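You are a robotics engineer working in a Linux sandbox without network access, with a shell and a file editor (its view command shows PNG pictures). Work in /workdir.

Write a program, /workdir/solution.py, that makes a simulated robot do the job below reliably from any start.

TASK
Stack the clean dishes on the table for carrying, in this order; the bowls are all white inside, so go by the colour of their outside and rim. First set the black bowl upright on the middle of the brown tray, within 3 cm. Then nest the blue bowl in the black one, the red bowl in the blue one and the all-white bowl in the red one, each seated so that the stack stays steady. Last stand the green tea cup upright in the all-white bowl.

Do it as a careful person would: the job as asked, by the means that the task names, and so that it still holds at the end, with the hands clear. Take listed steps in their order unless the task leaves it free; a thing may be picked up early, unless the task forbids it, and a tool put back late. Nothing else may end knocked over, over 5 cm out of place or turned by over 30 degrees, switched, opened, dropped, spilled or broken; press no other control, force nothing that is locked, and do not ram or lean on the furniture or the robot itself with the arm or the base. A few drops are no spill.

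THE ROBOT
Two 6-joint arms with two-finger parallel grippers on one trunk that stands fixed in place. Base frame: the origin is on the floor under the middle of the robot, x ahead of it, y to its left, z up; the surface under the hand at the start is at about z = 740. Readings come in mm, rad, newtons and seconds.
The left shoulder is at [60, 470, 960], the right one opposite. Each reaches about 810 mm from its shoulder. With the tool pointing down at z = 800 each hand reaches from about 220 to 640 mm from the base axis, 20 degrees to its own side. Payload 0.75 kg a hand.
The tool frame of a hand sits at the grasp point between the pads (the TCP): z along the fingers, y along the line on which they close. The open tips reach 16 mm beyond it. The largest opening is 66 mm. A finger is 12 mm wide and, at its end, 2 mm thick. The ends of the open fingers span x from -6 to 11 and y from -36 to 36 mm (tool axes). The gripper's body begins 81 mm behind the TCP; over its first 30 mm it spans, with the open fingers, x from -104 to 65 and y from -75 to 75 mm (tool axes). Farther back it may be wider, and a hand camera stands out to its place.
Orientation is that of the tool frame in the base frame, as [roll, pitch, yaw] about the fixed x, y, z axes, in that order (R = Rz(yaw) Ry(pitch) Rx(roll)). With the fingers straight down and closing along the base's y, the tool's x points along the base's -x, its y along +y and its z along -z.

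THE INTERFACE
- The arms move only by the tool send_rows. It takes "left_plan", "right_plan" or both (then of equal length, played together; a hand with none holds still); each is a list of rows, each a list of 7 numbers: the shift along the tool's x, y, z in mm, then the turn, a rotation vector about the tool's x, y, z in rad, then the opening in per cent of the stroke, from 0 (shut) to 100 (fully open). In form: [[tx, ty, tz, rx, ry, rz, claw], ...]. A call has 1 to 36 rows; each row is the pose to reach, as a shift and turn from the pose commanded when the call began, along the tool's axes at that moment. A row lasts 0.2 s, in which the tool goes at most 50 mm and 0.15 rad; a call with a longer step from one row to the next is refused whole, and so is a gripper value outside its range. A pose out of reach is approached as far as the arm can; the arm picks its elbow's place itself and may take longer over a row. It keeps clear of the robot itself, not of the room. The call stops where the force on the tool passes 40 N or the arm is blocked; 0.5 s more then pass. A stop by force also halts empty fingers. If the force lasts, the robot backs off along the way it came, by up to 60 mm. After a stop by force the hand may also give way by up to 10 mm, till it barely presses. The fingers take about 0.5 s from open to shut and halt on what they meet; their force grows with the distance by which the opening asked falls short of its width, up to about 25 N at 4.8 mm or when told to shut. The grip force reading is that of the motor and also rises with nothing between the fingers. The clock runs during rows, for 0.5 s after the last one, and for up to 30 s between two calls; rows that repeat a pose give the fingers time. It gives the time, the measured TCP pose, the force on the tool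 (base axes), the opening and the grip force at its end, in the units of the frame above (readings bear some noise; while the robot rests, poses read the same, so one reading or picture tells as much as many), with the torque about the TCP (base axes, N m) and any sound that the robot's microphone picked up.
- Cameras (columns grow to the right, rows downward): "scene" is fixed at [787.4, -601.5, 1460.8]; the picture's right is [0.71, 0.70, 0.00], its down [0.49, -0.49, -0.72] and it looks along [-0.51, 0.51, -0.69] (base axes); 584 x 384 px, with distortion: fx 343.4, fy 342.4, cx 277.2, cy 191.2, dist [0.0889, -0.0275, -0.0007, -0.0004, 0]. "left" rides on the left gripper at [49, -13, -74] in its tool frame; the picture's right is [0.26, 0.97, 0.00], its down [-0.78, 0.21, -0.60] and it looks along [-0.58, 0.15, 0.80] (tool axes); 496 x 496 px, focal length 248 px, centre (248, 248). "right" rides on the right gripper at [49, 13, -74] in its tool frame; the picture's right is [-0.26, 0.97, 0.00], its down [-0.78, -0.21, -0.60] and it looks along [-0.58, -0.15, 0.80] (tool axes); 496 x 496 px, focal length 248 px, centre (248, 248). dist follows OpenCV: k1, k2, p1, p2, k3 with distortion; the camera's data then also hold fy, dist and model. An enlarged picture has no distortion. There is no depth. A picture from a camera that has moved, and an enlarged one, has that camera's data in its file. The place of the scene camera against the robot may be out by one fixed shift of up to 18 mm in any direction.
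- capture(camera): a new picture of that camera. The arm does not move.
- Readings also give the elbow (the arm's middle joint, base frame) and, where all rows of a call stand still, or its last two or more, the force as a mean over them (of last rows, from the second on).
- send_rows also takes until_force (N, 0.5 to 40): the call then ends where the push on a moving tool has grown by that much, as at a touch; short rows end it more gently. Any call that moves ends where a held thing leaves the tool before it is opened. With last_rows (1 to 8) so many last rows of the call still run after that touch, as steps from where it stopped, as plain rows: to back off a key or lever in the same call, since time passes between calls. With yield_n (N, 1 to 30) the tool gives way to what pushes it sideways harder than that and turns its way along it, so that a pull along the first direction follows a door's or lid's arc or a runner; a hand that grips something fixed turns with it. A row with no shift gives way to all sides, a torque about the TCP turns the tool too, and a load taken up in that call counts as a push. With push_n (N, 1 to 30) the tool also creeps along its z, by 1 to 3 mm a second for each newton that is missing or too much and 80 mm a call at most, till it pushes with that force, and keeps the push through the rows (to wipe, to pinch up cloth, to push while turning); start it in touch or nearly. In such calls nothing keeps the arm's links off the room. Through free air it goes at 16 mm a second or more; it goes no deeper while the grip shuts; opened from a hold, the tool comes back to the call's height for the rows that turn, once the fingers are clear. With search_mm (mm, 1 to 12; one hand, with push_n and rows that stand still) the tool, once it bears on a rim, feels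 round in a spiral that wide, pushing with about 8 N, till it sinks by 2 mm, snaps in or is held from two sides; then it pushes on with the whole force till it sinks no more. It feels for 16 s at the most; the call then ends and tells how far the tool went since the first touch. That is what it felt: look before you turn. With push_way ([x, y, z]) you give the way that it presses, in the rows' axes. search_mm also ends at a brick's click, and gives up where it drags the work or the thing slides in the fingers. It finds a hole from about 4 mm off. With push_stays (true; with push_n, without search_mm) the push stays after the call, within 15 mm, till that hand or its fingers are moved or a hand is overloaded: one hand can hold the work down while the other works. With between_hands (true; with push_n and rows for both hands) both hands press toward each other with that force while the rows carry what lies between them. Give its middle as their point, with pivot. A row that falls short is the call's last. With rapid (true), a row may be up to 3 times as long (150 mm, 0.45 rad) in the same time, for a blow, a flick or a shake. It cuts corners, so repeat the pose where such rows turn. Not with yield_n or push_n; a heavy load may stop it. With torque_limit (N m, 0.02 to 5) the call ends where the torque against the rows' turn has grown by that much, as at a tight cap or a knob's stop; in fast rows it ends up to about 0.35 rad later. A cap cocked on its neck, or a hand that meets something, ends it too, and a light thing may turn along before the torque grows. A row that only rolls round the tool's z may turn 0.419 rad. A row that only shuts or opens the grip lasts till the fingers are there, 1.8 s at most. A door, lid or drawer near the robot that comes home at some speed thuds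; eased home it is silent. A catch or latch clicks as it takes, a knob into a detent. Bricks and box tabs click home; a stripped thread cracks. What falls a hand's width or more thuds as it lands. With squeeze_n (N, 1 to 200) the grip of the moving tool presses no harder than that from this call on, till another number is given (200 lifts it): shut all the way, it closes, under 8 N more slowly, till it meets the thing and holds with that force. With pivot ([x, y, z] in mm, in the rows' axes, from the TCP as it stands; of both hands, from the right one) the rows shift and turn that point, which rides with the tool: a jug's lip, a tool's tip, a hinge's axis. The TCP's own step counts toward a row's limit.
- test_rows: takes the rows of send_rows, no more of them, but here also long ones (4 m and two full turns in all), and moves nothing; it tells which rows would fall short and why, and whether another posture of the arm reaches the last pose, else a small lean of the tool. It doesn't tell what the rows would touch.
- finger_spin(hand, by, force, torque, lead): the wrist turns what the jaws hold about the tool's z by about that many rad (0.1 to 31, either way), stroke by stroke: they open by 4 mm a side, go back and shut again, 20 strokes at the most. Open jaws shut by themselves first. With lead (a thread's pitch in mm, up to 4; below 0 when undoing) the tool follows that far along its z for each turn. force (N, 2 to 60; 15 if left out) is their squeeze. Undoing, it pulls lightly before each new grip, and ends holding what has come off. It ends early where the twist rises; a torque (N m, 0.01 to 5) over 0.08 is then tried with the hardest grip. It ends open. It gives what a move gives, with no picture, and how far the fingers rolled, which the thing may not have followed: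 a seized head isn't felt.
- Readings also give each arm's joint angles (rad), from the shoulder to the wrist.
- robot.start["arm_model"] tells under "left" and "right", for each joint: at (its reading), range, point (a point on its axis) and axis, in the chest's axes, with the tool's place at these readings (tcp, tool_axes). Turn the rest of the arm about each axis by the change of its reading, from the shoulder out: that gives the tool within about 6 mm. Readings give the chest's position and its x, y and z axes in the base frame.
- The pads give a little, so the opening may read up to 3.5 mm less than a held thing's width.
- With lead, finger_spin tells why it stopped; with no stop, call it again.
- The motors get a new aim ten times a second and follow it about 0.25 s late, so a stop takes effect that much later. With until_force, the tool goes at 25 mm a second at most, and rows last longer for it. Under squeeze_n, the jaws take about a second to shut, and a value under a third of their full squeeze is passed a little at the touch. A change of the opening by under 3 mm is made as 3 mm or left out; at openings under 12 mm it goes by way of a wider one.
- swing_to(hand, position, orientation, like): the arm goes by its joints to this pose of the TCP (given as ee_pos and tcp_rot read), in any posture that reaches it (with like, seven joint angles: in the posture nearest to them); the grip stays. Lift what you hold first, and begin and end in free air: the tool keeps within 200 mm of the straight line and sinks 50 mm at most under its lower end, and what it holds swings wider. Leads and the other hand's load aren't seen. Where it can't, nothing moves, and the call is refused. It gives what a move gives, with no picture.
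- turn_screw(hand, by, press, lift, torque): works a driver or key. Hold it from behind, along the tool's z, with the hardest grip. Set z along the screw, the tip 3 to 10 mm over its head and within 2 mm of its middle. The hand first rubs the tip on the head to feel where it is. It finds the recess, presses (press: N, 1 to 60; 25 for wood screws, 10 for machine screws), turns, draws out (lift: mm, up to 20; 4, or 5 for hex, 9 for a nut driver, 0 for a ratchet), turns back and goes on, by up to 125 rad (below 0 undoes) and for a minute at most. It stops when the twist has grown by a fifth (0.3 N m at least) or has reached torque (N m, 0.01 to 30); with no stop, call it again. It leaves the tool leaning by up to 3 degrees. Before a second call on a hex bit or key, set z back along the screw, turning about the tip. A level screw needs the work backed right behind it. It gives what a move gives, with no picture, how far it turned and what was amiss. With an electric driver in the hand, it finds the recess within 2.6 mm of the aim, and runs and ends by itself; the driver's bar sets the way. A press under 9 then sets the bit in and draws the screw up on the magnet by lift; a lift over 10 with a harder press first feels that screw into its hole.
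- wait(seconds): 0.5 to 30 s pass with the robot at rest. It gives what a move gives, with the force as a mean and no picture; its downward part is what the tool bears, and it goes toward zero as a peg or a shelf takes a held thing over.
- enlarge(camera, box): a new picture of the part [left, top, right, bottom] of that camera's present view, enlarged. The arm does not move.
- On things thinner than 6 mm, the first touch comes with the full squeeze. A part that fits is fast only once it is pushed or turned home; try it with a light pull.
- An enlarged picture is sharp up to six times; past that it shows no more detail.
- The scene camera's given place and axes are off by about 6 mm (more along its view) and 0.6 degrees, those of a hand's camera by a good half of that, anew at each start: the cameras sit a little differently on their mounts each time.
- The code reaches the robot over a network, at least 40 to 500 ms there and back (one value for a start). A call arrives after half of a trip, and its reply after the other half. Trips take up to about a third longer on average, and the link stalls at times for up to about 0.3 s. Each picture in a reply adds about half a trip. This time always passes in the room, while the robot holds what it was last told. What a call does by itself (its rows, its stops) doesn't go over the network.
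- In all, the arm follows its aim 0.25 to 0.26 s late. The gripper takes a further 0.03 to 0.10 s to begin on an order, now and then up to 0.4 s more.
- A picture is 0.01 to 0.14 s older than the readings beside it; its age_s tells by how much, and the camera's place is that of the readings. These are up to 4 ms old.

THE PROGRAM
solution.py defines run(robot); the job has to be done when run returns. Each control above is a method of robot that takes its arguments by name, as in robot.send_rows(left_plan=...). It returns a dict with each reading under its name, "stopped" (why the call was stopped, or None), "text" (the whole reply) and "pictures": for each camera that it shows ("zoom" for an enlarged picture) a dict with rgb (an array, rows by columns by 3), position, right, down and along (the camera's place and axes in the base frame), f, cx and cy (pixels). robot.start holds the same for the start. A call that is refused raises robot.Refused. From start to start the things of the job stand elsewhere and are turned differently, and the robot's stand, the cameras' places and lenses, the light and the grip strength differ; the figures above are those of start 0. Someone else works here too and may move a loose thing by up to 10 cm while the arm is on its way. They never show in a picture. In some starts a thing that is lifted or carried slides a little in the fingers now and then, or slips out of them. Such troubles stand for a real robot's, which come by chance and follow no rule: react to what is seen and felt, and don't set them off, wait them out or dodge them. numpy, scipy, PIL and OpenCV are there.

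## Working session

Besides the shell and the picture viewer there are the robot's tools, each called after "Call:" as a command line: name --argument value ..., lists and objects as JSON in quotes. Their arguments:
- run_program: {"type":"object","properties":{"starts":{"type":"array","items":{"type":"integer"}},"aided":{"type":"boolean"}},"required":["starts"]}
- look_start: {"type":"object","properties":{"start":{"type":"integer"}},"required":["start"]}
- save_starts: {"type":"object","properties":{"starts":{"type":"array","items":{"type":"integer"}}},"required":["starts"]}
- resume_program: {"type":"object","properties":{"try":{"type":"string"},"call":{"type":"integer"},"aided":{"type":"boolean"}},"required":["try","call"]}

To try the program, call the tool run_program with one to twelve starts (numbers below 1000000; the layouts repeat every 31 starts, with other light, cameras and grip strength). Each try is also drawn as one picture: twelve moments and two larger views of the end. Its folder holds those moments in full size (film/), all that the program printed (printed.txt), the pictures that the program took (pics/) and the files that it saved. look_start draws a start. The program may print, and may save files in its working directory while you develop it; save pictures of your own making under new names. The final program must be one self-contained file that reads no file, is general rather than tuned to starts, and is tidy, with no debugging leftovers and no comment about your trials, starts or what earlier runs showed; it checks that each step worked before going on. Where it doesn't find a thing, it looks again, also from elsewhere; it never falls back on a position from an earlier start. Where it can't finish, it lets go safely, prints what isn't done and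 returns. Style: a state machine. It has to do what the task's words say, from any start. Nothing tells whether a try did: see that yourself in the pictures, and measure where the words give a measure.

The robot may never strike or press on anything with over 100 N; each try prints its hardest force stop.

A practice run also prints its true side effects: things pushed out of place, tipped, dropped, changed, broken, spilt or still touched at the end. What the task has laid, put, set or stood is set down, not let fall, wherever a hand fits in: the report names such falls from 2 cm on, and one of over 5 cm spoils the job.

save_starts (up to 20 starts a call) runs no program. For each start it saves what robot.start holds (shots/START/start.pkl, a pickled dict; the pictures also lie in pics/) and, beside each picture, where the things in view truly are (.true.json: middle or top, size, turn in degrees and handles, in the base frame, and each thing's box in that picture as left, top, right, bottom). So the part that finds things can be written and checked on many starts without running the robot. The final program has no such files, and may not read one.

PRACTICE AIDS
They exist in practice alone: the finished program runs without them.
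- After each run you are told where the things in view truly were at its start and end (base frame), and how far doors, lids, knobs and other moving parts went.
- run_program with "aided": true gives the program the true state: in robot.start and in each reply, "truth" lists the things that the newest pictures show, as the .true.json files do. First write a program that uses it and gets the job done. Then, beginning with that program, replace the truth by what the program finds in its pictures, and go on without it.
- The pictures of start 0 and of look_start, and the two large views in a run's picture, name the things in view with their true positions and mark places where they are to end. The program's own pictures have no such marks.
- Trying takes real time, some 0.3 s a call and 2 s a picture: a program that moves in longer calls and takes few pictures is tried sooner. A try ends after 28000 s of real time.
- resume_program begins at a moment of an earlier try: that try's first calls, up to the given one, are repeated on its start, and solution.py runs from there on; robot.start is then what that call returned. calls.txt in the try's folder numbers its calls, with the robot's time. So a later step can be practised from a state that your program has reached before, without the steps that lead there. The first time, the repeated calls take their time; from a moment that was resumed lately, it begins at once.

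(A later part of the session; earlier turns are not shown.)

Call:
run_program --starts '[310,311,312,313,314,315,316,317,318,319,320,321]' --aided true

```text
start 310: the program ran to its end; ended at 421 s after 279 calls; force stops 0; side effects: none; picture: runs/050_start310/film.png
truly, at the start (base frame, mm): rice bowl middle [258.0, 183.0, 771.0], turned -6.0 degrees; guest room tray middle [336.0, -81.0, 750.0], turned -87.0 degrees; rice bowl middle [310.0, -345.0, 771.0], turned 21.0 degrees; rice bowl middle [443.0, 195.0, 771.0], turned 141.0 degrees; rice bowl middle [555.0, -348.0, 771.0], turned -180.0 degrees; tea cup middle [595.0, -159.0, 778.0], turned -111.0 degrees; drink can middle [670.0, 150.0, 801.0], turned -60.0 degrees
truly, at the end (base frame, mm): rice bowl middle [335.0, -71.0, 775.0], turned 68.0 degrees; guest room tray middle [336.0, -79.0, 750.0], turned -87.0 degrees; rice bowl middle [335.0, -71.0, 788.0], turned 140.0 degrees; rice bowl middle [335.0, -71.0, 806.0], turned 62.0 degrees; rice bowl middle [335.0, -71.0, 828.0], turned -101.0 degrees; tea cup middle [335.0, -70.0, 846.0], turned -69.0 degrees
MISHAP black 0.78
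setback @20 black: a move was stopped (practice mishap)
MISHAP green 0.65
setback @216 green: a move was stopped (practice mishap)
setback @235 green: a move was stopped (stopped in row 5 (right hand): the held thing left the tool; the commanded pose is now the measured one)
Done: the four bowls are nested on the tray and the cup stands in the top one.

start 311: the program ran to its end; ended at 534 s after 287 calls; force stops 0; side effects: none; picture: runs/050_start311/film.png
truly, at the start (base frame, mm): rice bowl middle [244.0, 105.0, 771.0], turned -162.0 degrees; guest room tray middle [350.0, -142.0, 750.0], turned -90.0 degrees; rice bowl middle [320.0, -395.0, 771.0], turned 14.0 degrees; rice bowl middle [384.0, 106.0, 771.0], turned 142.0 degrees; rice bowl middle [559.0, -391.0, 771.0], turned 54.0 degrees; tea cup middle [607.0, -228.0, 778.0], turned -8.0 degrees; drink can middle [670.0, 100.0, 801.0], turned -60.0 degrees
truly, at the end (base frame, mm): rice bowl middle [358.0, -131.0, 775.0], turned -177.0 degrees; guest room tray middle [351.0, -140.0, 750.0], turned -90.0 degrees; rice bowl middle [358.0, -131.0, 792.0], turned 142.0 degrees; rice bowl middle [358.0, -131.0, 810.0], turned 135.0 degrees; rice bowl middle [358.0, -131.0, 824.0], turned 135.0 degrees; tea cup middle [357.0, -130.0, 842.0], turned 15.0 degrees
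setback @36 black: the black bowl is off the tray's middle
MISHAP blue 0.56
setback @80 blue: a move was stopped (practice mishap)
MISHAP white 0.4
setback @203 white: a move was stopped (practice mishap)
Done: the four bowls are nested on the tray and the cup stands in the top one.

start 312: the program ran to its end; ended at 503 s after 309 calls; force stops 0; side effects: none; picture: runs/050_start312/film.png
truly, at the start (base frame, mm): rice bowl middle [275.0, 237.0, 771.0], turned -141.0 degrees; guest room tray middle [358.0, -52.0, 750.0], turned -94.0 degrees; rice bowl middle [334.0, -349.0, 771.0], turned 76.0 degrees; rice bowl middle [468.0, 229.0, 771.0], turned -143.0 degrees; rice bowl middle [511.0, -300.0, 771.0], turned 75.0 degrees; tea cup middle [620.0, -117.0, 778.0], turned 78.0 degrees; drink can middle [720.0, 150.0, 801.0], turned -60.0 degrees
truly, at the end (base frame, mm): rice bowl middle [361.0, -42.0, 775.0], turned -112.0 degrees; guest room tray middle [358.0, -52.0, 750.0], turned -94.0 degrees; rice bowl middle [361.0, -42.0, 788.0], turned -148.0 degrees; rice bowl middle [361.0, -42.0, 801.0], turned -112.0 degrees; rice bowl middle [361.0, -42.0, 815.0], turned 176.0 degrees; tea cup middle [361.0, -41.0, 833.0], turned 141.0 degrees
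MISHAP black 0.7
setback @20 black: a move was stopped (practice mishap)
MISHAP blue 0.96
setback @94 blue: a move was stopped (practice mishap)
setback @105 blue: the blue bowl can't go straight to its place
setback @182 red: the fingers don't get round the red bowl's rim
Done: the four bowls are nested on the tray and the cup stands in the top one.

start 313: the program ran to its end; ended at 539 s after 335 calls; force stops 0; side effects: bowl red was dropped, not set down; cup green was dropped, not set down; picture: runs/050_start313/film.png
truly, at the start (base frame, mm): rice bowl middle [383.0, 276.0, 771.0], turned -100.0 degrees; guest room tray middle [334.0, -58.0, 750.0], turned 100.0 degrees; rice bowl middle [340.0, -295.0, 771.0], turned -90.0 degrees; rice bowl middle [599.0, 120.0, 771.0], turned -90.0 degrees; rice bowl middle [586.0, -216.0, 771.0], turned -4.0 degrees; tea cup middle [561.0, -24.0, 778.0], turned 70.0 degrees
truly, at the end (base frame, mm): rice bowl middle [343.0, -67.0, 775.0], turned 167.0 degrees; guest room tray middle [334.0, -58.0, 750.0], turned 100.0 degrees; rice bowl middle [343.0, -67.0, 795.0], turned -3.0 degrees; rice bowl middle [343.0, -67.0, 817.0], turned 158.0 degrees; rice bowl middle [342.0, -67.0, 838.0], turned 34.0 degrees; tea cup middle [342.0, -66.0, 856.0], turned 102.0 degrees
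MISHAP red 0.62
setback @109 red: a move was stopped (practice mishap)
MISHAP green 0.92
setback @236 green: a move was stopped (practice mishap)
setback @254 green: the green tea cup can't go straight to its place
Done: the four bowls are nested on the tray and the cup stands in the top one.

start 314: the program ran to its end; ended at 545 s after 365 calls; force stops 0; side effects: cup green tipped; cup green was dropped, not set down; tea cup was let fall 11 cm into its place; picture: runs/050_start314/film.png
truly, at the start (base frame, mm): rice bowl middle [315.0, 346.0, 771.0], turned -174.0 degrees; guest room tray middle [325.0, 47.0, 750.0], turned -93.0 degrees; rice bowl middle [310.0, -235.0, 771.0], turned -79.0 degrees; rice bowl middle [614.0, 279.0, 771.0], turned 131.0 degrees; rice bowl middle [492.0, -206.0, 771.0], turned -20.0 degrees; tea cup middle [576.0, 104.0, 778.0], turned -89.0 degrees
truly, at the end (base frame, mm): rice bowl middle [332.0, 35.0, 775.0], turned 69.0 degrees; guest room tray middle [325.0, 46.0, 750.0], turned -93.0 degrees; rice bowl middle [332.0, 35.0, 788.0], turned -147.0 degrees; rice bowl middle [332.0, 35.0, 808.0], turned 95.0 degrees; rice bowl middle [331.0, 36.0, 831.0], turned 72.0 degrees; tea cup middle [455.0, -35.0, 771.0], turned 4.0 degrees
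MISHAP blue 0.41
setback @68 blue: a move was stopped (practice mishap)
MISHAP green 0.97
setback @237 green: a move was stopped (practice mishap)
setback @251 green: the green tea cup can't go straight to its place
setback @263 green: a move was stopped (out of reach)
setback @267 green: a move was stopped (out of reach)
setback @271 green: a move was stopped (out of reach)
setback @275 green: a move was stopped (out of reach)
setback @279 green: a move was stopped (out of reach)
setback @283 green: a move was stopped (out of reach)
setback @287 green: a move was stopped (out of reach)
setback @291 green: a move was stopped (out of reach)
setback @295 green: a move was stopped (out of reach)
setback @299 green: a move was stopped (out of reach)
setback @303 green: a move was stopped (out of reach)
setback @307 green: a move was stopped (out of reach)
setback @311 green: a move was stopped (out of reach)
setback @315 green: a move was stopped (out of reach)
setback @319 green: a move was stopped (out of reach)
setback @323 green: a move was stopped (out of reach)
setback @327 green: a move was stopped (out of reach)
setback @331 green: a move was stopped (out of reach)
setback @335 green: a move was stopped (out of reach)
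setback @339 green: a move was stopped (out of reach)
setback @343 green: a move was stopped (out of reach)
setback @347 green: a move was stopped (out of reach)
setback @351 green: a move was stopped (out of reach)
setback @355 green: a move was stopped (out of reach)
setback @357 green: a move was stopped (out of reach)
Not done, as a move was stopped (out of reach): green tea cup not stacked.

start 315: the program ran to its end; ended at 380 s after 263 calls; force stops 0; side effects: none; picture: runs/050_start315/film.png
truly, at the start (base frame, mm): rice bowl middle [263.0, 190.0, 771.0], turned -86.0 degrees; guest room tray middle [319.0, -100.0, 750.0], turned -90.0 degrees; rice bowl middle [288.0, -339.0, 771.0], turned 69.0 degrees; rice bowl middle [425.0, 168.0, 771.0], turned -46.0 degrees; rice bowl middle [477.0, -393.0, 771.0], turned -19.0 degrees; tea cup middle [618.0, -172.0, 778.0], turned 108.0 degrees; desk bell middle [719.0, -360.0, 771.0], turned -90.0 degrees
truly, at the end (base frame, mm): rice bowl middle [317.0, -108.0, 775.0], turned 2.0 degrees; guest room tray middle [319.0, -100.0, 750.0], turned -90.0 degrees; rice bowl middle [317.0, -108.0, 788.0], turned -178.0 degrees; rice bowl middle [317.0, -108.0, 807.0], turned -150.0 degrees; rice bowl middle [317.0, -108.0, 828.0], turned 76.0 degrees; tea cup middle [317.0, -110.0, 846.0], turned -7.0 degrees
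MISHAP red 0.92
setback @104 red: a move was stopped (practice mishap)
MISHAP green 0.95
setback @210 green: a move was stopped (practice mishap)
Done: the four bowls are nested on the tray and the cup stands in the top one.

start 316: the program ran to its end; ended at 546 s after 298 calls; force stops 0; side effects: none; picture: runs/050_start316/film.png
truly, at the start (base frame, mm): rice bowl middle [276.0, 376.0, 771.0], turned 63.0 degrees; guest room tray middle [318.0, 100.0, 750.0], turned -90.0 degrees; rice bowl middle [283.0, -185.0, 771.0], turned 123.0 degrees; rice bowl middle [565.0, 275.0, 771.0], turned 155.0 degrees; rice bowl middle [506.0, -26.0, 771.0], turned -65.0 degrees; tea cup middle [583.0, 132.0, 778.0], turned 153.0 degrees; drink can middle [720.0, 300.0, 801.0], turned -60.0 degrees
truly, at the end (base frame, mm): rice bowl middle [315.0, 95.0, 775.0], turned -80.0 degrees; guest room tray middle [314.0, 100.0, 750.0], turned -91.0 degrees; rice bowl middle [315.0, 95.0, 795.0], turned 17.0 degrees; rice bowl middle [315.0, 95.0, 808.0], turned 89.0 degrees; rice bowl middle [315.0, 95.0, 830.0], turned -38.0 degrees; tea cup middle [315.0, 93.0, 848.0], turned 77.0 degrees
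MISHAP blue 0.32
setback @66 blue: a move was stopped (practice mishap)
MISHAP white 0.71
setback @175 white: a move was stopped (practice mishap)
setback @203 white: the all-white bowl isn't to be seen over the stack
setback @243 green: the fingers don't get round the green tea cup's rim
Done: the four bowls are nested on the tray and the cup stands in the top one.

start 317: the program ran to its end; ended at 472 s after 342 calls; force stops 0; side effects: none; picture: runs/050_start317/film.png
truly, at the start (base frame, mm): rice bowl middle [274.0, 271.0, 771.0], turned -172.0 degrees; guest room tray middle [296.0, -38.0, 750.0], turned 87.0 degrees; rice bowl middle [368.0, -284.0, 771.0], turned 56.0 degrees; rice bowl middle [485.0, 254.0, 771.0], turned 142.0 degrees; rice bowl middle [521.0, -291.0, 771.0], turned 176.0 degrees; tea cup middle [545.0, -82.0, 778.0], turned 143.0 degrees; drink can middle [670.0, 200.0, 801.0], turned -60.0 degrees
truly, at the end (base frame, mm): rice bowl middle [299.0, -38.0, 775.0], turned -108.0 degrees; guest room tray middle [296.0, -38.0, 750.0], turned 87.0 degrees; rice bowl middle [300.0, -38.0, 794.0], turned 153.0 degrees; rice bowl middle [299.0, -38.0, 807.0], turned 45.0 degrees; rice bowl middle [299.0, -38.0, 821.0], turned -99.0 degrees; tea cup middle [298.0, -38.0, 839.0], turned -110.0 degrees
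setback @127 red: the red bowl isn't seated
setback @138 red: the red bowl isn't seated
setback @149 red: the red bowl isn't seated
MISHAP white 0.53
setback @174 white: a move was stopped (practice mishap)
setback @183 white: the red bowl isn't seated
setback @194 red: the red bowl isn't seated
MISHAP green 0.78
setback @255 green: a move was stopped (practice mishap)
setback @287 green: the fingers don't get round the green tea cup's rim
Done: the four bowls are nested on the tray and the cup stands in the top one.

start 318: the program ran to its end; ended at 414 s after 276 calls; force stops 0; side effects: none; picture: runs/050_start318/film.png
truly, at the start (base frame, mm): rice bowl middle [303.0, 398.0, 771.0], turned -83.0 degrees; guest room tray middle [359.0, 174.0, 750.0], turned 9.0 degrees; rice bowl middle [329.0, -124.0, 771.0], turned -2.0 degrees; rice bowl middle [533.0, 402.0, 771.0], turned -166.0 degrees; rice bowl middle [597.0, -151.0, 771.0], turned 80.0 degrees; tea cup middle [677.0, 191.0, 778.0], turned 126.0 degrees; drink can middle [670.0, 350.0, 801.0], turned -60.0 degrees
truly, at the end (base frame, mm): rice bowl middle [367.0, 169.0, 775.0], turned 74.0 degrees; guest room tray middle [359.0, 173.0, 750.0], turned 9.0 degrees; rice bowl middle [368.0, 169.0, 796.0], turned 16.0 degrees; rice bowl middle [367.0, 169.0, 809.0], turned 88.0 degrees; rice bowl middle [367.0, 169.0, 831.0], turned -1.0 degrees; tea cup middle [367.0, 168.0, 849.0], turned 62.0 degrees
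MISHAP white 0.61
setback @156 white: a move was stopped (practice mishap)
setback @217 green: the green tea cup is farther off than it seemed
MISHAP green 0.63
setback @228 green: a move was stopped (practice mishap)
Done: the four bowls are nested on the tray and the cup stands in the top one.

start 319: the program ran to its end; ended at 478 s after 304 calls; force stops 0; side effects: none; picture: runs/050_start319/film.png
truly, at the start (base frame, mm): rice bowl middle [397.0, 177.0, 771.0], turned -170.0 degrees; guest room tray middle [321.0, -87.0, 750.0], turned -92.0 degrees; rice bowl middle [341.0, -338.0, 771.0], turned 162.0 degrees; rice bowl middle [590.0, 165.0, 771.0], turned 111.0 degrees; rice bowl middle [641.0, -285.0, 771.0], turned -151.0 degrees; tea cup middle [594.0, -118.0, 778.0], turned -143.0 degrees
truly, at the end (base frame, mm): rice bowl middle [319.0, -93.0, 775.0], turned -39.0 degrees; guest room tray middle [321.0, -87.0, 750.0], turned -92.0 degrees; rice bowl middle [319.0, -93.0, 788.0], turned -75.0 degrees; rice bowl middle [319.0, -93.0, 801.0], turned 69.0 degrees; rice bowl middle [319.0, -93.0, 815.0], turned -111.0 degrees; tea cup middle [320.0, -92.0, 833.0], turned -117.0 degrees
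MISHAP black 0.94
setback @22 black: a move was stopped (practice mishap)
MISHAP green 0.35
setback @209 green: a move was stopped (practice mishap)
setback @225 green: the green tea cup can't go straight to its place
Done: the four bowls are nested on the tray and the cup stands in the top one.

start 320: the program ran to its end; ended at 702 s after 341 calls; force stops 0; side effects: cup green was dropped, not set down; tea cup was let fall 9 cm into its place; picture: runs/050_start320/film.png
truly, at the start (base frame, mm): rice bowl middle [298.0, 211.0, 771.0], turned -91.0 degrees; guest room tray middle [380.0, -72.0, 750.0], turned -2.0 degrees; rice bowl middle [399.0, -323.0, 771.0], turned -168.0 degrees; rice bowl middle [550.0, 196.0, 771.0], turned 132.0 degrees; rice bowl middle [627.0, -250.0, 771.0], turned 179.0 degrees; tea cup middle [628.0, -84.0, 778.0], turned 178.0 degrees
truly, at the end (base frame, mm): rice bowl middle [379.0, -69.0, 775.0], turned -45.0 degrees; guest room tray middle [381.0, -67.0, 750.0], turned 0.0 degrees; rice bowl middle [379.0, -69.0, 795.0], turned -128.0 degrees; rice bowl middle [379.0, -69.0, 815.0], turned 98.0 degrees; rice bowl middle [379.0, -69.0, 829.0], turned -154.0 degrees; tea cup middle [380.0, -68.0, 847.0], turned 59.0 degrees
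setback @63 blue: the fingers don't get round the blue bowl's rim
MISHAP blue 0.68
setback @91 blue: a move was stopped (practice mishap)
MISHAP green 0.97
setback @238 green: a move was stopped (practice mishap)
setback @251 green: the green tea cup can't go straight to its place
setback @253 green: the green tea cup isn't where it was seen
setback @267 green: the green tea cup can't go straight to its place
Done: the four bowls are nested on the tray and the cup stands in the top one.

start 321: the program ran to its end; ended at 387 s after 271 calls; force stops 0; side effects: none; picture: runs/050_start321/film.png
truly, at the start (base frame, mm): rice bowl middle [309.0, 161.0, 771.0], turned -165.0 degrees; guest room tray middle [287.0, -72.0, 750.0], turned 89.0 degrees; rice bowl middle [295.0, -379.0, 771.0], turned 108.0 degrees; rice bowl middle [504.0, 96.0, 771.0], turned 33.0 degrees; rice bowl middle [500.0, -401.0, 771.0], turned -174.0 degrees; tea cup middle [508.0, -204.0, 778.0], turned -127.0 degrees; drink can middle [670.0, 100.0, 801.0], turned -60.0 degrees; desk bell middle [702.0, -360.0, 771.0], turned -90.0 degrees
truly, at the end (base frame, mm): rice bowl middle [283.0, -61.0, 775.0], turned 84.0 degrees; guest room tray middle [287.0, -73.0, 750.0], turned 89.0 degrees; rice bowl middle [283.0, -61.0, 788.0], turned 84.0 degrees; rice bowl middle [283.0, -61.0, 801.0], turned 12.0 degrees; rice bowl middle [283.0, -61.0, 820.0], turned -67.0 degrees; tea cup middle [284.0, -60.0, 838.0], turned -90.0 degrees
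MISHAP blue 0.89
setback @69 blue: a move was stopped (practice mishap)
MISHAP red 0.79
setback @147 red: a move was stopped (practice mishap)
Done: the four bowls are nested on the tray and the cup stands in the top one.
```

```bash
cd /workdir; awk '/MISHAP green/{f=1} f' runs/050_start314/trace.txt | head -50 | cut -c1-190; echo ------; sed -n '/^RELEASE #11/,/^CHOOSE #20/p' runs/050_start317/trace.txt | grep -v find_dishes | head -70 | cut -c1-190
```

```text
   MISHAP green 0.9673274231703257 [324.9  22.  973. ]
   SETBACK a move was stopped (practice mishap)
RECOVER #237 t337
SURVEY #237 t337
   #249 stack_fault white [329.  27. 861.] d[ 1. -0.  1.] n4.8 s0.77  TRUE [336  34 854]t63y-137 [331  36 831]t5y73
SEARCH #249 t344
   #251 lying green at [328.  27. 885.] ['[275.  36. 851.] n[-78.  35.  52.] s0.81'] 10.8s TRUE [336  34 854]t63y-137 [331  36 831]t5y73
CHOOSE #251 t344
   SETBACK the green tea cup can't go straight to its place
    green left az -4/184 f-1 p0.30 c4.2 tray [321.3  34.1 760. ] cans [] shift [0.  0.  3.3]
REACH #251 t344
   #253 reach green [309.  49. 875.] d[34. 13. 24.] n62.2 s0.61  TRUE [336  34 854]t63y-137 [331  36 831]t5y73
RECONSIDER #253 t367
STRADDLE #253 t367
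   #255 straddle green [309.  48. 873.] d[ 0. -0. -2.] n64.2 s0.49 togo [-5.8 -1.4 30.9] TRUE [336  34 854]t63y-137 [331  36 831]t5y73
   #257 straddle green [309.  48. 874.] d[-0. -0.  0.] n62.9 s0.49 togo [-1.7 -1.9 -1.5] TRUE [336  34 854]t63y-137 [331  36 831]t5y73
PINCH #257 t372
   F [-1.9 11.2  2.5] gap 4.3 z 902.5
LIFT #258 t374
   #260 held_rim green [310.  50. 938.] d[2. 1. 3.] n58.6 s0.55  TRUE [336  36 916]t59y-143 [331  36 831]t5y72
CARRY #260 t377
   #263 held_rim green [478.  37. 967.] d[ 0. -0. -0.] n4.4 s0.61  TRUE [480  36 930]t4y27
AIM #263 t390
LOWER #263 t390
   SETBACK a move was stopped (out of reach)
RECOVER #263 t390
   #265 held_rim green [472.  46. 995.] d[-0.  0. -0.] n4.4 s0.61  TRUE [473  45 958]t4y27
CARRY #265 t393
   #267 held_rim green [474.  40. 949.] d[ 0.  0. -0.] n0.2 s0.62  TRUE [473  38 912]t1y27
AIM #267 t396
LOWER #267 t396
   SETBACK a move was stopped (out of reach)
RECOVER #267 t396
   #269 held_rim green [466.  46. 985.] d[0. 0. 0.] n0.4 s0.62  TRUE [465  44 948]t1y27
LAY_ASIDE #269 t399
CARRY #269 t399
   #271 held_rim green [472.  42. 957.] d[-0.  0. -0.] n0.4 s0.62  TRUE [471  41 919]t1y28
AIM #271 t402
LOWER #271 t402
   SETBACK a move was stopped (out of reach)
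RECOVER #271 t402
   #273 held_rim green [466.  50. 989.] d[0. 0. 0.] n0.4 s0.62  TRUE [465  49 952]t1y28
LAY_ASIDE #273 t404
CARRY #273 t404
   #275 held_rim green [473.  40. 954.] d[-0.  0. -0.] n0.1 s0.62  TRUE [472  38 916]t1y27
AIM #275 t408
LOWER #275 t408
   SETBACK a move was stopped (out of reach)
RECOVER #275 t408
   #277 held_rim green [463.  48. 989.] d[-0. -0. -0.] n0.5 s0.62  TRUE [462  47 951]t1y27
------
RELEASE #116 t162
CHECK #120 t173
   #121 check red [296. -38. 838.] d[-0.  1. -5.] n2.2 s0.89 above -4.6 aside [-0.   1.1] tilt 0.1 F [  3.8 -12.5   2.7] TRUE [300 -39 807]t0y45 [300 -39 794]t0y153
SURVEY #121 t173
   #127 stack_fault red [307. -35. 840.] d[ 1. -1.  2.] n5.5 s0.60  TRUE [300 -39 807]t0y45 [300 -39 794]t0y153
   SETBACK the red bowl isn't seated
SURVEY #127 t177
   #133 stack_fault blue NONE  TRUE [300 -39 807]t0y45 [300 -39 794]t0y153
CHOOSE #133 t177
    red left az 214/116 f1 p0.00 c0.2 tray [302.1 -32.5 760. ] cans [array([672., 192., 862.])] shift [0.  0.  7.7]
SURVEY #133 t177
   #138 stack_fault red [309. -37. 843.] d[ 4. -2.  7.] n5.6 s0.56  TRUE [300 -39 807]t0y45 [300 -39 794]t0y153
   SETBACK the red bowl isn't seated
SURVEY #138 t177
   #144 stack_fault blue NONE  TRUE [300 -39 807]t0y45 [300 -39 794]t0y153
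CHOOSE #144 t177
    red left az 214/116 f1 p0.00 c0.2 tray [302.1 -32.5 760. ] cans [array([672., 192., 862.])] shift [0.  0.  7.7]
SURVEY #144 t177
   #149 stack_fault red [309. -37. 843.] d[ 4. -3.  7.] n5.6 s0.65  TRUE [300 -39 807]t0y45 [300 -39 794]t0y153
   SETBACK the red bowl isn't seated
SURVEY #149 t177
   #155 stack_fault blue NONE  TRUE [300 -39 807]t0y45 [300 -39 794]t0y153
CHOOSE #155 t177
    red left az 214/116 f1 p0.00 c0.2 tray [302.1 -32.5 760. ] cans [array([672., 192., 862.])] shift [0.  0.  7.7]
SURVEY #155 t177
   #160 stack_fault red [306. -35. 838.] d[ 1. -1.  1.] n1.2 s0.81  TRUE [300 -39 807]t0y45 [300 -39 794]t0y153
CHOOSE #160 t177
    white right az -218/-119 f-1 p0.00 c0.3 tray [302.1 -32.5 760. ] cans [array([672., 192., 862.])] shift [0.  0.  7.7]
WATCH #160 t177
   #163 find_stack red [288. -29. 829.] d[ 1. -1. -2.] n1.5 s0.87  TRUE [300 -39 807]t0y45 [300 -39 794]t0y153
REACH #163 t207
   #165 reach white [ 513. -291.  795.] d[-15.  -7.  -5.] n1.4 s0.88  TRUE [ 521 -291  771]t0y176
RECONSIDER #165 t212
STRADDLE #165 t212
   #167 straddle white [ 516. -296.  796.] d[ 2. -3.  1.] n1.7 s0.74 togo [-0.3 -4.2 32. ] TRUE [ 521 -291  771]t0y176
   #169 straddle white [ 517. -297.  797.] d[ 1. -0.  0.] n1.6 s0.72 togo [-1.2 -0.  -0.7] TRUE [ 521 -291  771]t0y176
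PINCH #169 t217
   F [1.4 2.4 5.1] gap 4.8 z 799.4
LIFT #170 t219
   #172 held_rim white [ 508. -302.  809.] d[-5. -3.  1.] n3.4 s0.57  TRUE [ 512 -296  783]t2y170
CARRY #172 t221
   MISHAP white 0.5281851293907225 [ 452.  -169.1  906.4]
   SETBACK a move was stopped (practice mishap)
RECOVER #174 t227
SURVEY #176 t231
   #183 stack_fault red [308. -36. 841.] d[ 3. -2.  5.] n5.6 s0.60  TRUE [300 -39 807]t0y45 [300 -39 794]t0y153
   SETBACK the red bowl isn't seated
SURVEY #183 t238
   #189 stack_fault blue NONE  TRUE [300 -39 807]t0y45 [300 -39 794]t0y153
CHOOSE #189 t238
    red right az -218/-119 f-1 p0.00 c0.3 tray [302.1 -32.5 760. ] cans [array([672., 192., 862.])] shift [0.  0.  7.7]
SURVEY #189 t238
   #194 stack_fault red [308. -36. 841.] d[ 3. -2.  4.] n5.6 s0.62  TRUE [300 -39 807]t0y45 [300 -39 794]t0y153
   SETBACK the red bowl isn't seated
SURVEY #194 t238
   #200 stack_fault blue NONE  TRUE [300 -39 807]t0y45 [300 -39 794]t0y153
CHOOSE #200 t238
```

```bash
cd /workdir; grep -v find_dishes runs/050_start313/trace.txt | awk '/MISHAP red/{f=1} f' | head -32 | cut -c1-190; echo ...;  grep -v find_dishes runs/050_start313/trace.txt | awk '/MISHAP green/{f=1} f' | head -50 | cut -c1-190; echo -----; grep -v find_dishes runs/050_start320/trace.txt | awk '/MISHAP green/{f=1} f' | head -60 | cut -c1-190
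```

```text
   MISHAP red 0.6164511451732037 [532.4  52.1 950.5]
   SETBACK a move was stopped (practice mishap)
RECOVER #109 t157
SURVEY #109 t157
   #122 stack_fault blue [350. -68. 826.] d[-0.  0. -0.] n0.6 s0.86  TRUE [342 -66 795]t1y-3 [342 -66 775]t0y167
SEARCH #122 t165
   #124 lying red at [532.  52. 800.] [] 4.3s TRUE 
   #126 lying red at [540. 110. 800.] [] 3.0s TRUE [571 130 778]t49y-44
   #128 lying red at [ 540. -110.  800.] [] 5.7s TRUE 
   #130 lying red at [540. 330. 800.] [] 0.9s TRUE 
   #132 lying red at [ 540. -330.  800.] [] 3.4s TRUE 
   #134 lying red at [330. 110. 800.] [] 4.4s TRUE 
   #136 lying red at [ 330. -110.  800.] [] 4.6s TRUE [342 -66 795]t1y-3 [342 -66 775]t0y167
   #138 lying red at [330. 330. 800.] [] 1.1s TRUE 
   #140 lying red at [ 330. -330.  800.] [] 1.3s TRUE 
   #143 lying red at [532.  52. 800.] ['[573. 153. 799.] n[-23.  13.  96.] s1.00', '[575. 160. 796.] n[-7. 74. 67.] s1.00'] 0.9s TRUE [571 130 778]t49y-44
   #146 lying red at [532.  52. 800.] ['[568. 173. 796.] n[-7. 74. 67.] s0.61'] 7.5s TRUE [571 130 778]t49y-44
CHOOSE #147 t219
    red left az 270/118 f1 p0.00 c0.3 tray [341.8 -59.6 760. ] cans [array([728., 192., 862.])] shift [ 0.   0.  -5.6]
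WATCH #147 t219
   #150 find_stack blue [346. -75. 818.] d[-0.  1.  1.] n2.3 s0.90  TRUE [342 -66 795]t1y-3 [342 -66 775]t0y167
REACH #150 t222
   #152 reach red [563. 152. 795.] d[ -5. -21.  -0.] n48.5 s0.99  TRUE [571 130 778]t49y-44
RECONSIDER #152 t229
STRADDLE #152 t229
   #154 straddle red [564. 152. 796.] d[0. 0. 0.] n48.0 s0.78 togo [-1.8  1.6 32.5] TRUE [571 130 778]t49y-44
   #156 straddle red [565. 152. 796.] d[ 1. -0.  1.] n47.8 s0.70 togo [-1.6 -0.3 -0.5] TRUE [571 130 778]t49y-44
PINCH #156 t234
   F [-3.2  3.   3.7] gap 4.8 z 839.6
LIFT #157 t237
   #159 held_rim red [558. 153. 853.] d[-5. -0.  0.] n47.4 s0.59  TRUE [564 131 835]t48y-39
CARRY #159 t239
...
   MISHAP green 0.9159121006068867 [366.6 -51.  981.9]
   SETBACK a move was stopped (practice mishap)
RECOVER #236 t372
SURVEY #236 t372
   #248 stack_fault white [350. -68. 869.] d[0. 0. 0.] n0.7 s0.78  TRUE [342 -67 839]t1y35 [342 -67 817]t1y159
SEARCH #248 t381
   #250 lying green at [349. -68. 893.] [] 2.8s TRUE [342 -67 839]t1y35 [342 -67 817]t1y159
   #252 lying green at [367. -51. 800.] [] 2.8s TRUE [342 -67 839]t1y35 [342 -67 817]t1y159
   #254 lying green at [540. 110. 800.] ['[658. 175. 775.] n[87. 50.  5.] s0.00'] 2.0s TRUE [620 157 771]t87y126
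CHOOSE #254 t381
   SETBACK the green tea cup can't go straight to its place
    green left az -23/-23 f-1 p0.15 c8.3 tray [341.8 -59.6 760. ] cans [array([728., 192., 862.])] shift [ 0.   0.  -5.6]
REACH #254 t381
   #256 reach green [650. 179. 765.] d[ -8.   5. -10.] n92.2 s0.81  TRUE [620 157 771]t87y126
CLASP #256 t407
   #258 clasp green [652. 180. 767.] d[2. 1. 2.] n91.6 s0.76 togo [ 1.2 -0.9 48.6] TRUE [620 157 771]t87y126
   #260 clasp green [652. 179. 767.] d[ 0. -0. -0.] n91.7 s0.74 togo [-0.6  1.7 49.3] TRUE [620 157 771]t87y126
   #262 clasp green [652. 180. 768.] d[0. 1. 1.] n91.0 s0.65 togo [ 2.1  1.6 24.9] TRUE [620 157 771]t87y126
   #264 clasp green [652. 180. 768.] d[ 0. -0.  0.] n90.3 s0.44 togo [ 2.8 -1.   1.1] TRUE [620 157 771]t87y126
   #266 clasp green [653. 181. 769.] d[1. 1. 0.] n90.0 s0.40 togo [ 3.5  1.4 -1.9] TRUE [620 158 771]t87y125
PINCH #266 t422
   F [ 20.2 -11.5  -0.1] gap 61.4 z 771.9
LIFT #267 t424
   #269 held_rim green [652. 183. 794.] d[-1.  1. -0.] n89.8 s0.43  TRUE [619 161 797]t87y125
CARRY #269 t426
   #271 held_rim green [547. 199. 934.] d[ 0. -0. -0.] n86.4 s0.47  TRUE [545 158 932]t85y-174
LAY_DOWN #271 t434
LET_GO #272 t439
RELEASE #279 t448
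SURVEY #283 t460
   #293 stack_fault white [349. -68. 868.] d[-0.  0. -1.] n0.6 s0.81  TRUE [342 -67 839]t1y35 [342 -67 817]t1y159
SEARCH #293 t460
   #295 lying green at [551. 198. 800.] ['[558. 192. 775.] n[  8. 100.   5.] s0.00'] 1.8s TRUE [549 158 771]t87y-176
CHOOSE #295 t460
    green left az 211/68 f1 p0.45 c6.2 tray [341.8 -59.6 760. ] cans [array([728., 192., 862.])] shift [ 0.   0.  -5.6]
WATCH #295 t460
   #298 find_stack white [349. -77. 861.] d[ 1.  1. -1.] n2.3 s0.93  TRUE [342 -67 839]t1y35 [342 -67 817]t1y159
REACH #298 t474
   #301 reach green [547. 197. 773.] d[-11.   5.  -2.] n87.1 s0.92  TRUE [549 158 771]t87y-176
RECONSIDER #301 t482
STRADDLE #301 t482
   #303 straddle green [549. 197. 771.] d[ 2. -0. -2.] n87.2 s0.76 togo [-5.7  5.2 30.7] TRUE [549 158 771]t87y-176
   #305 straddle green [549. 196. 771.] d[ 0. -1.  0.] n86.6 s0.63 togo [-0.6  1.4  3.6] TRUE [549 158 771]t87y-176
   #307 straddle green [549. 199. 773.] d[0. 3. 1.] n88.9 s0.63 togo [ 0.5 -2.1 -3.7] TRUE [549 158 771]t87y-176
PINCH #307 t489
   F [-0.8  0.9  3.1] gap 6.2 z 795.7
LIFT #308 t492
   #310 held_rim green [550. 196. 839.] d[ 1. -2.  0.] n84.8 s0.59  TRUE [550 158 838]t86y-172
CARRY #310 t495
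   #313 held_rim green [345. -77. 982.] d[-0.  0.  0.] n2.2 s0.65  TRUE [339 -81 945]t2y102 [342 -67 839]t1y35
-----
   MISHAP green 0.9749829608330844 [372.8 -67.  971.3]
   SETBACK a move was stopped (practice mishap)
RECOVER #238 t463
SURVEY #238 t463
   #249 stack_fault white NONE  TRUE [382 -69 851]t61y-100 [379 -70 829]t1y-153
SEARCH #249 t473
   #251 lying green at [375. -75. 887.] ['[321. -90. 848.] n[-88. -11.  47.] s0.79'] 12.8s TRUE [382 -69 851]t61y-100 [379 -70 829]t1y-153
CHOOSE #251 t473
   SETBACK the green tea cup can't go straight to its place
    green left az -5/105 f-1 p-0.45 c4.4 tray [372.  -72.5 760. ] cans [] shift [0.  0.  3.3]
REACH #251 t473
   #253 reach green NONE  TRUE [382 -69 851]t61y-100 [379 -70 829]t1y-153
   #253 lying green at [321. -90. 848.] ['[361. -56. 862.] n[-86. -15.  50.] s0.62', '[362. -52. 861.] n[-56.  71.  42.] s0.61'] 3.9s TRUE [382 -69 851]t61y-100 [379 -70 829]t1y-153
   SETBACK the green tea cup isn't where it was seen
RECOVER #253 t502
SURVEY #253 t502
   #263 stack_fault white [371. -76. 859.] d[-3. -1. -3.] n0.4 s0.76  TRUE [382 -69 851]t61y-100 [379 -70 829]t1y-153
SEARCH #263 t511
   #266 lying green at [361. -56. 862.] ['[370. -62. 876.] n[40. 86. 32.] s0.60', '[367. -65. 876.] n[-91. -17.  38.] s0.55'] 8.9s TRUE [382 -69 851]t61y-100 [379 -70 829]t1y-153
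CHOOSE #267 t542
   SETBACK the green tea cup can't go straight to its place
    green left az 30/130 f1 p0.15 c2.1 tray [372.  -72.5 760. ] cans [] shift [0.  0.  3.3]
REACH #267 t542
   #269 reach green [358. -54. 863.] d[ -9.  11. -13.] n60.7 s0.68  TRUE [382 -69 851]t61y-100 [379 -70 829]t1y-153
RECONSIDER #269 t553
STRADDLE #269 t553
   #271 straddle green [360. -59. 864.] d[ 2. -5.  1.] n56.0 s0.55 togo [ 3.3 -0.4 31.5] TRUE [382 -69 851]t61y-100 [379 -70 829]t1y-153
   #273 straddle green [358. -62. 866.] d[-2. -3.  1.] n63.3 s0.47 togo [-1.4  3.2 -3.5] TRUE [382 -69 851]t61y-100 [379 -70 829]t1y-153
   #275 straddle green [357. -60. 863.] d[-2. -0. -1.] n61.3 s0.67 togo [ 4.5 -2.1 25.9] TRUE [382 -69 851]t61y-100 [379 -70 829]t1y-153
   #277 straddle green [359. -61. 865.] d[ 2. -1.  1.] n61.5 s0.60 togo [ 1.3 -2.6 -0.3] TRUE [382 -69 851]t61y-100 [379 -70 829]t1y-153
PINCH #277 t566
   F [ 0.1 -3.8  5.9] gap 5.3 z 887.3
LIFT #278 t569
   #280 held_rim green [358. -60. 929.] d[-2.  1. -2.] n62.3 s0.65  TRUE [383 -67 917]t62y-102 [379 -70 829]t1y-154
CARRY #280 t573
   #283 held_rim green [373.  89. 974.] d[-2. -1. -1.] n3.7 s0.65  TRUE [375  83 940]t5y-27
AIM #283 t584
LOWER #283 t584
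SET_DOWN #285 t591
   F [-1.6  3.9 -3.7] gap 4.4 z 810.7
RELEASE #291 t600
SURVEY #295 t613
   #299 stack_fault white [371. -76. 859.] d[-2. -1. -3.] n0.5 s0.87  TRUE [379 -70 829]t1y-154 [379 -70 815]t1y98
CHOOSE #299 t613
    green right az -210/-128 f-1 p-0.30 c2.0 tray [372.  -72.5 760. ] cans [] shift [0.  0.  3.3]
WATCH #299 t613
REACH #299 t613
   #301 reach green [387.  82. 815.] d[22. 11. -1.] n7.7 s0.90  TRUE [374  77 778]t0y-28
RECONSIDER #301 t623
STRADDLE #301 t623
   #303 straddle green [377.  87. 817.] d[ 2. -2.  3.] n7.6 s0.76 togo [ 0.3 -4.2 29.9] TRUE [374  77 778]t0y-28
   #305 straddle green [373.  88. 816.] d[ 0. -1. -1.] n7.7 s0.76 togo [-0.6  1.6  1.5] TRUE [374  77 778]t0y-28
PINCH #305 t630
   F [-4.2 -8.3  3.2] gap 4.4 z 812.8
LIFT #306 t634
   #308 held_rim green [372.  92. 839.] d[1. 3. 2.] n11.2 s0.65  TRUE [375  80 802]t3y-21
CARRY #308 t636
   #311 held_rim green [368. -78. 962.] d[-0.  0.  0.] n7.1 s0.56  TRUE [368 -82 934]t2y61 [379 -70 829]t1y-154
AIM #311 t646
STEP_ASIDE #311 t646
```

```bash
cd /workdir; for f in runs/0{29,30,34,38,39,40,46,47,50}_*/trace.txt; do awk -v f=$f '/^[A-Z_]+ #/{st=$1} /held_rim|carried_rim|follow_rim|feel_dish/{h=$0} /left the tool/ && /!!/{print f, st, $3, substr(h,1,70)}' $f; done | cut -c1-150; ls runs/041_start20; cat runs/041_start20/printed.txt
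```

```text
runs/029_start166/trace.txt CARRY 166    #165 held_rim white [ 493. -397.  817.] d[-6. -1. -1.] n3.8 s0.62  
runs/029_start173/trace.txt CARRY 181    #180 held_rim white [522. -23. 819.] d[ 5. -1. -1.] n3.3 s0.47  TRU
runs/029_start174/trace.txt CARRY 144    #143 held_rim black [375.  93. 812.] d[ 1. -0.  2.] n13.1 s0.66  TR
runs/029_start174/trace.txt CARRY 248    #247 held_rim white [ 496. -137.  817.] d[ 0. -7. -0.] n1.6 s0.57  
runs/030_start196/trace.txt CARRY 151    #150 held_rim white [ 623. -238.  813.] d[-1. -2.  1.] n6.3 s0.46  
runs/034_start188/trace.txt CARRY 152    #151 held_rim blue [ 390. -152.  822.] d[-2.  2. -2.] n3.5 s0.60  T
runs/034_start190/trace.txt CARRY 19    #18 held_rim black [315. 347. 821.] d[-2. -1. -1.] n0.7 s0.58  TRUE
runs/034_start190/trace.txt CARRY 250    #249 held_rim white NONE  TRUE [ 492 -207  791]t1y-21
runs/038_start218/trace.txt CARRY 73    #72 held_rim blue [ 325. -390.  824.] d[-0.  1. -1.] n3.4 s0.64  TR
runs/038_start218/trace.txt CARRY 530    #529 held_rim blue [ 389. -395.  823.] d[-9. -2. -2.] n4.1 s0.54  T
runs/038_start221/trace.txt CARRY 90    #89 held_rim blue [ 331. -163.  818.] d[ 9.  1. -1.] n7.5 s0.62  TR
runs/038_start221/trace.txt CARRY 114    #113 held_rim blue [ 335. -199.  821.] d[-1.  3. -1.] n2.4 s0.64  T
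runs/038_start224/trace.txt CARRY 70    #69 held_rim blue [ 372. -286.  813.] d[ 9.  6. -7.] n2.2 s0.51  TR
runs/039_start218/trace.txt CARRY 191    #190 held_rim green [ 605. -228.  836.] d[-4. -4. -1.] n2.7 s0.61  
runs/039_start231/trace.txt CARRY 19    #18 held_rim black [374. 329. 822.] d[-4.  2. -0.] n1.5 s0.58  TRUE
runs/039_start231/trace.txt CARRY 127    #126 held_rim red [546. 318. 815.] d[-2. -2. -1.] n3.4 s0.64  TRUE 
runs/039_start234/trace.txt CARRY 65    #64 held_rim blue [ 335. -179.  821.] d[-5. -2. -2.] n3.5 s0.62  TR
runs/040_start250/trace.txt CARRY 178    #177 held_rim green [ 615. -119.  824.] d[-5. -4.  1.] n2.6 s0.56  
runs/040_start254/trace.txt CARRY 64    #63 held_rim blue [ 292. -181.  830.] d[-2. -1.  0.] n4.7 s0.35  TR
runs/040_start258/trace.txt CARRY 180    #179 held_rim green [621. -67. 827.] d[-1.  2. -2.] n7.3 s0.69  TRU
runs/046_start53/trace.txt CARRY 102    #101 held_rim red [547. 139. 822.] d[-3. -1. -1.] n2.3 s0.58  TRUE 
runs/046_start58/trace.txt CARRY 111    #110 held_rim red [521. 106. 807.] d[-5. -6. -3.] n3.5 s0.57  TRUE 
runs/047_start82/trace.txt CARRY 163    #157 held_rim blue [ 289. -112.  893.] d[ 0.  0. -6.] n4.2 s0.65  T
runs/047_start82/trace.txt LOWER 278    #275 held_rim blue [ -9. 318. 891.] d[-0.  0.  0.] n15.5 s0.40  TRU
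runs/047_start84/trace.txt CARRY 306    #305 held_rim green [ 571. -186.  857.] d[1. 2. 5.] n85.9 s0.53  TR
runs/047_start85/trace.txt CARRY 117    #116 held_rim blue [ 380. -235.  809.] d[-1.  7. -2.] n5.7 s0.67  T
runs/047_start85/trace.txt CARRY 225    #224 held_rim white [ 504. -197.  813.] d[-1.  1. -2.] n7.6 s0.59  
runs/047_start91/trace.txt CARRY 20    #19 held_rim black [255. 316. 820.] d[ 3. -2. -1.] n3.8 s0.69  TRUE
runs/047_start91/trace.txt CARRY 88    #87 held_rim blue [ 241. -217.  810.] d[-4. -5. -0.] n4.2 s0.44  TR
runs/050_start310/trace.txt CARRY 235    #234 held_rim green [ 522. -107.  837.] d[-3.  4.  2.] n1.5 s0.64  
runs/050_start312/trace.txt CARRY 19    #18 held_rim black NONE  TRUE [270 243 791]t3y-149
calls.txt
film
film.png
pics
printed.txt
solution.py
Not done, as the green tea cup can't go straight to its place: green tea cup not stacked.
```

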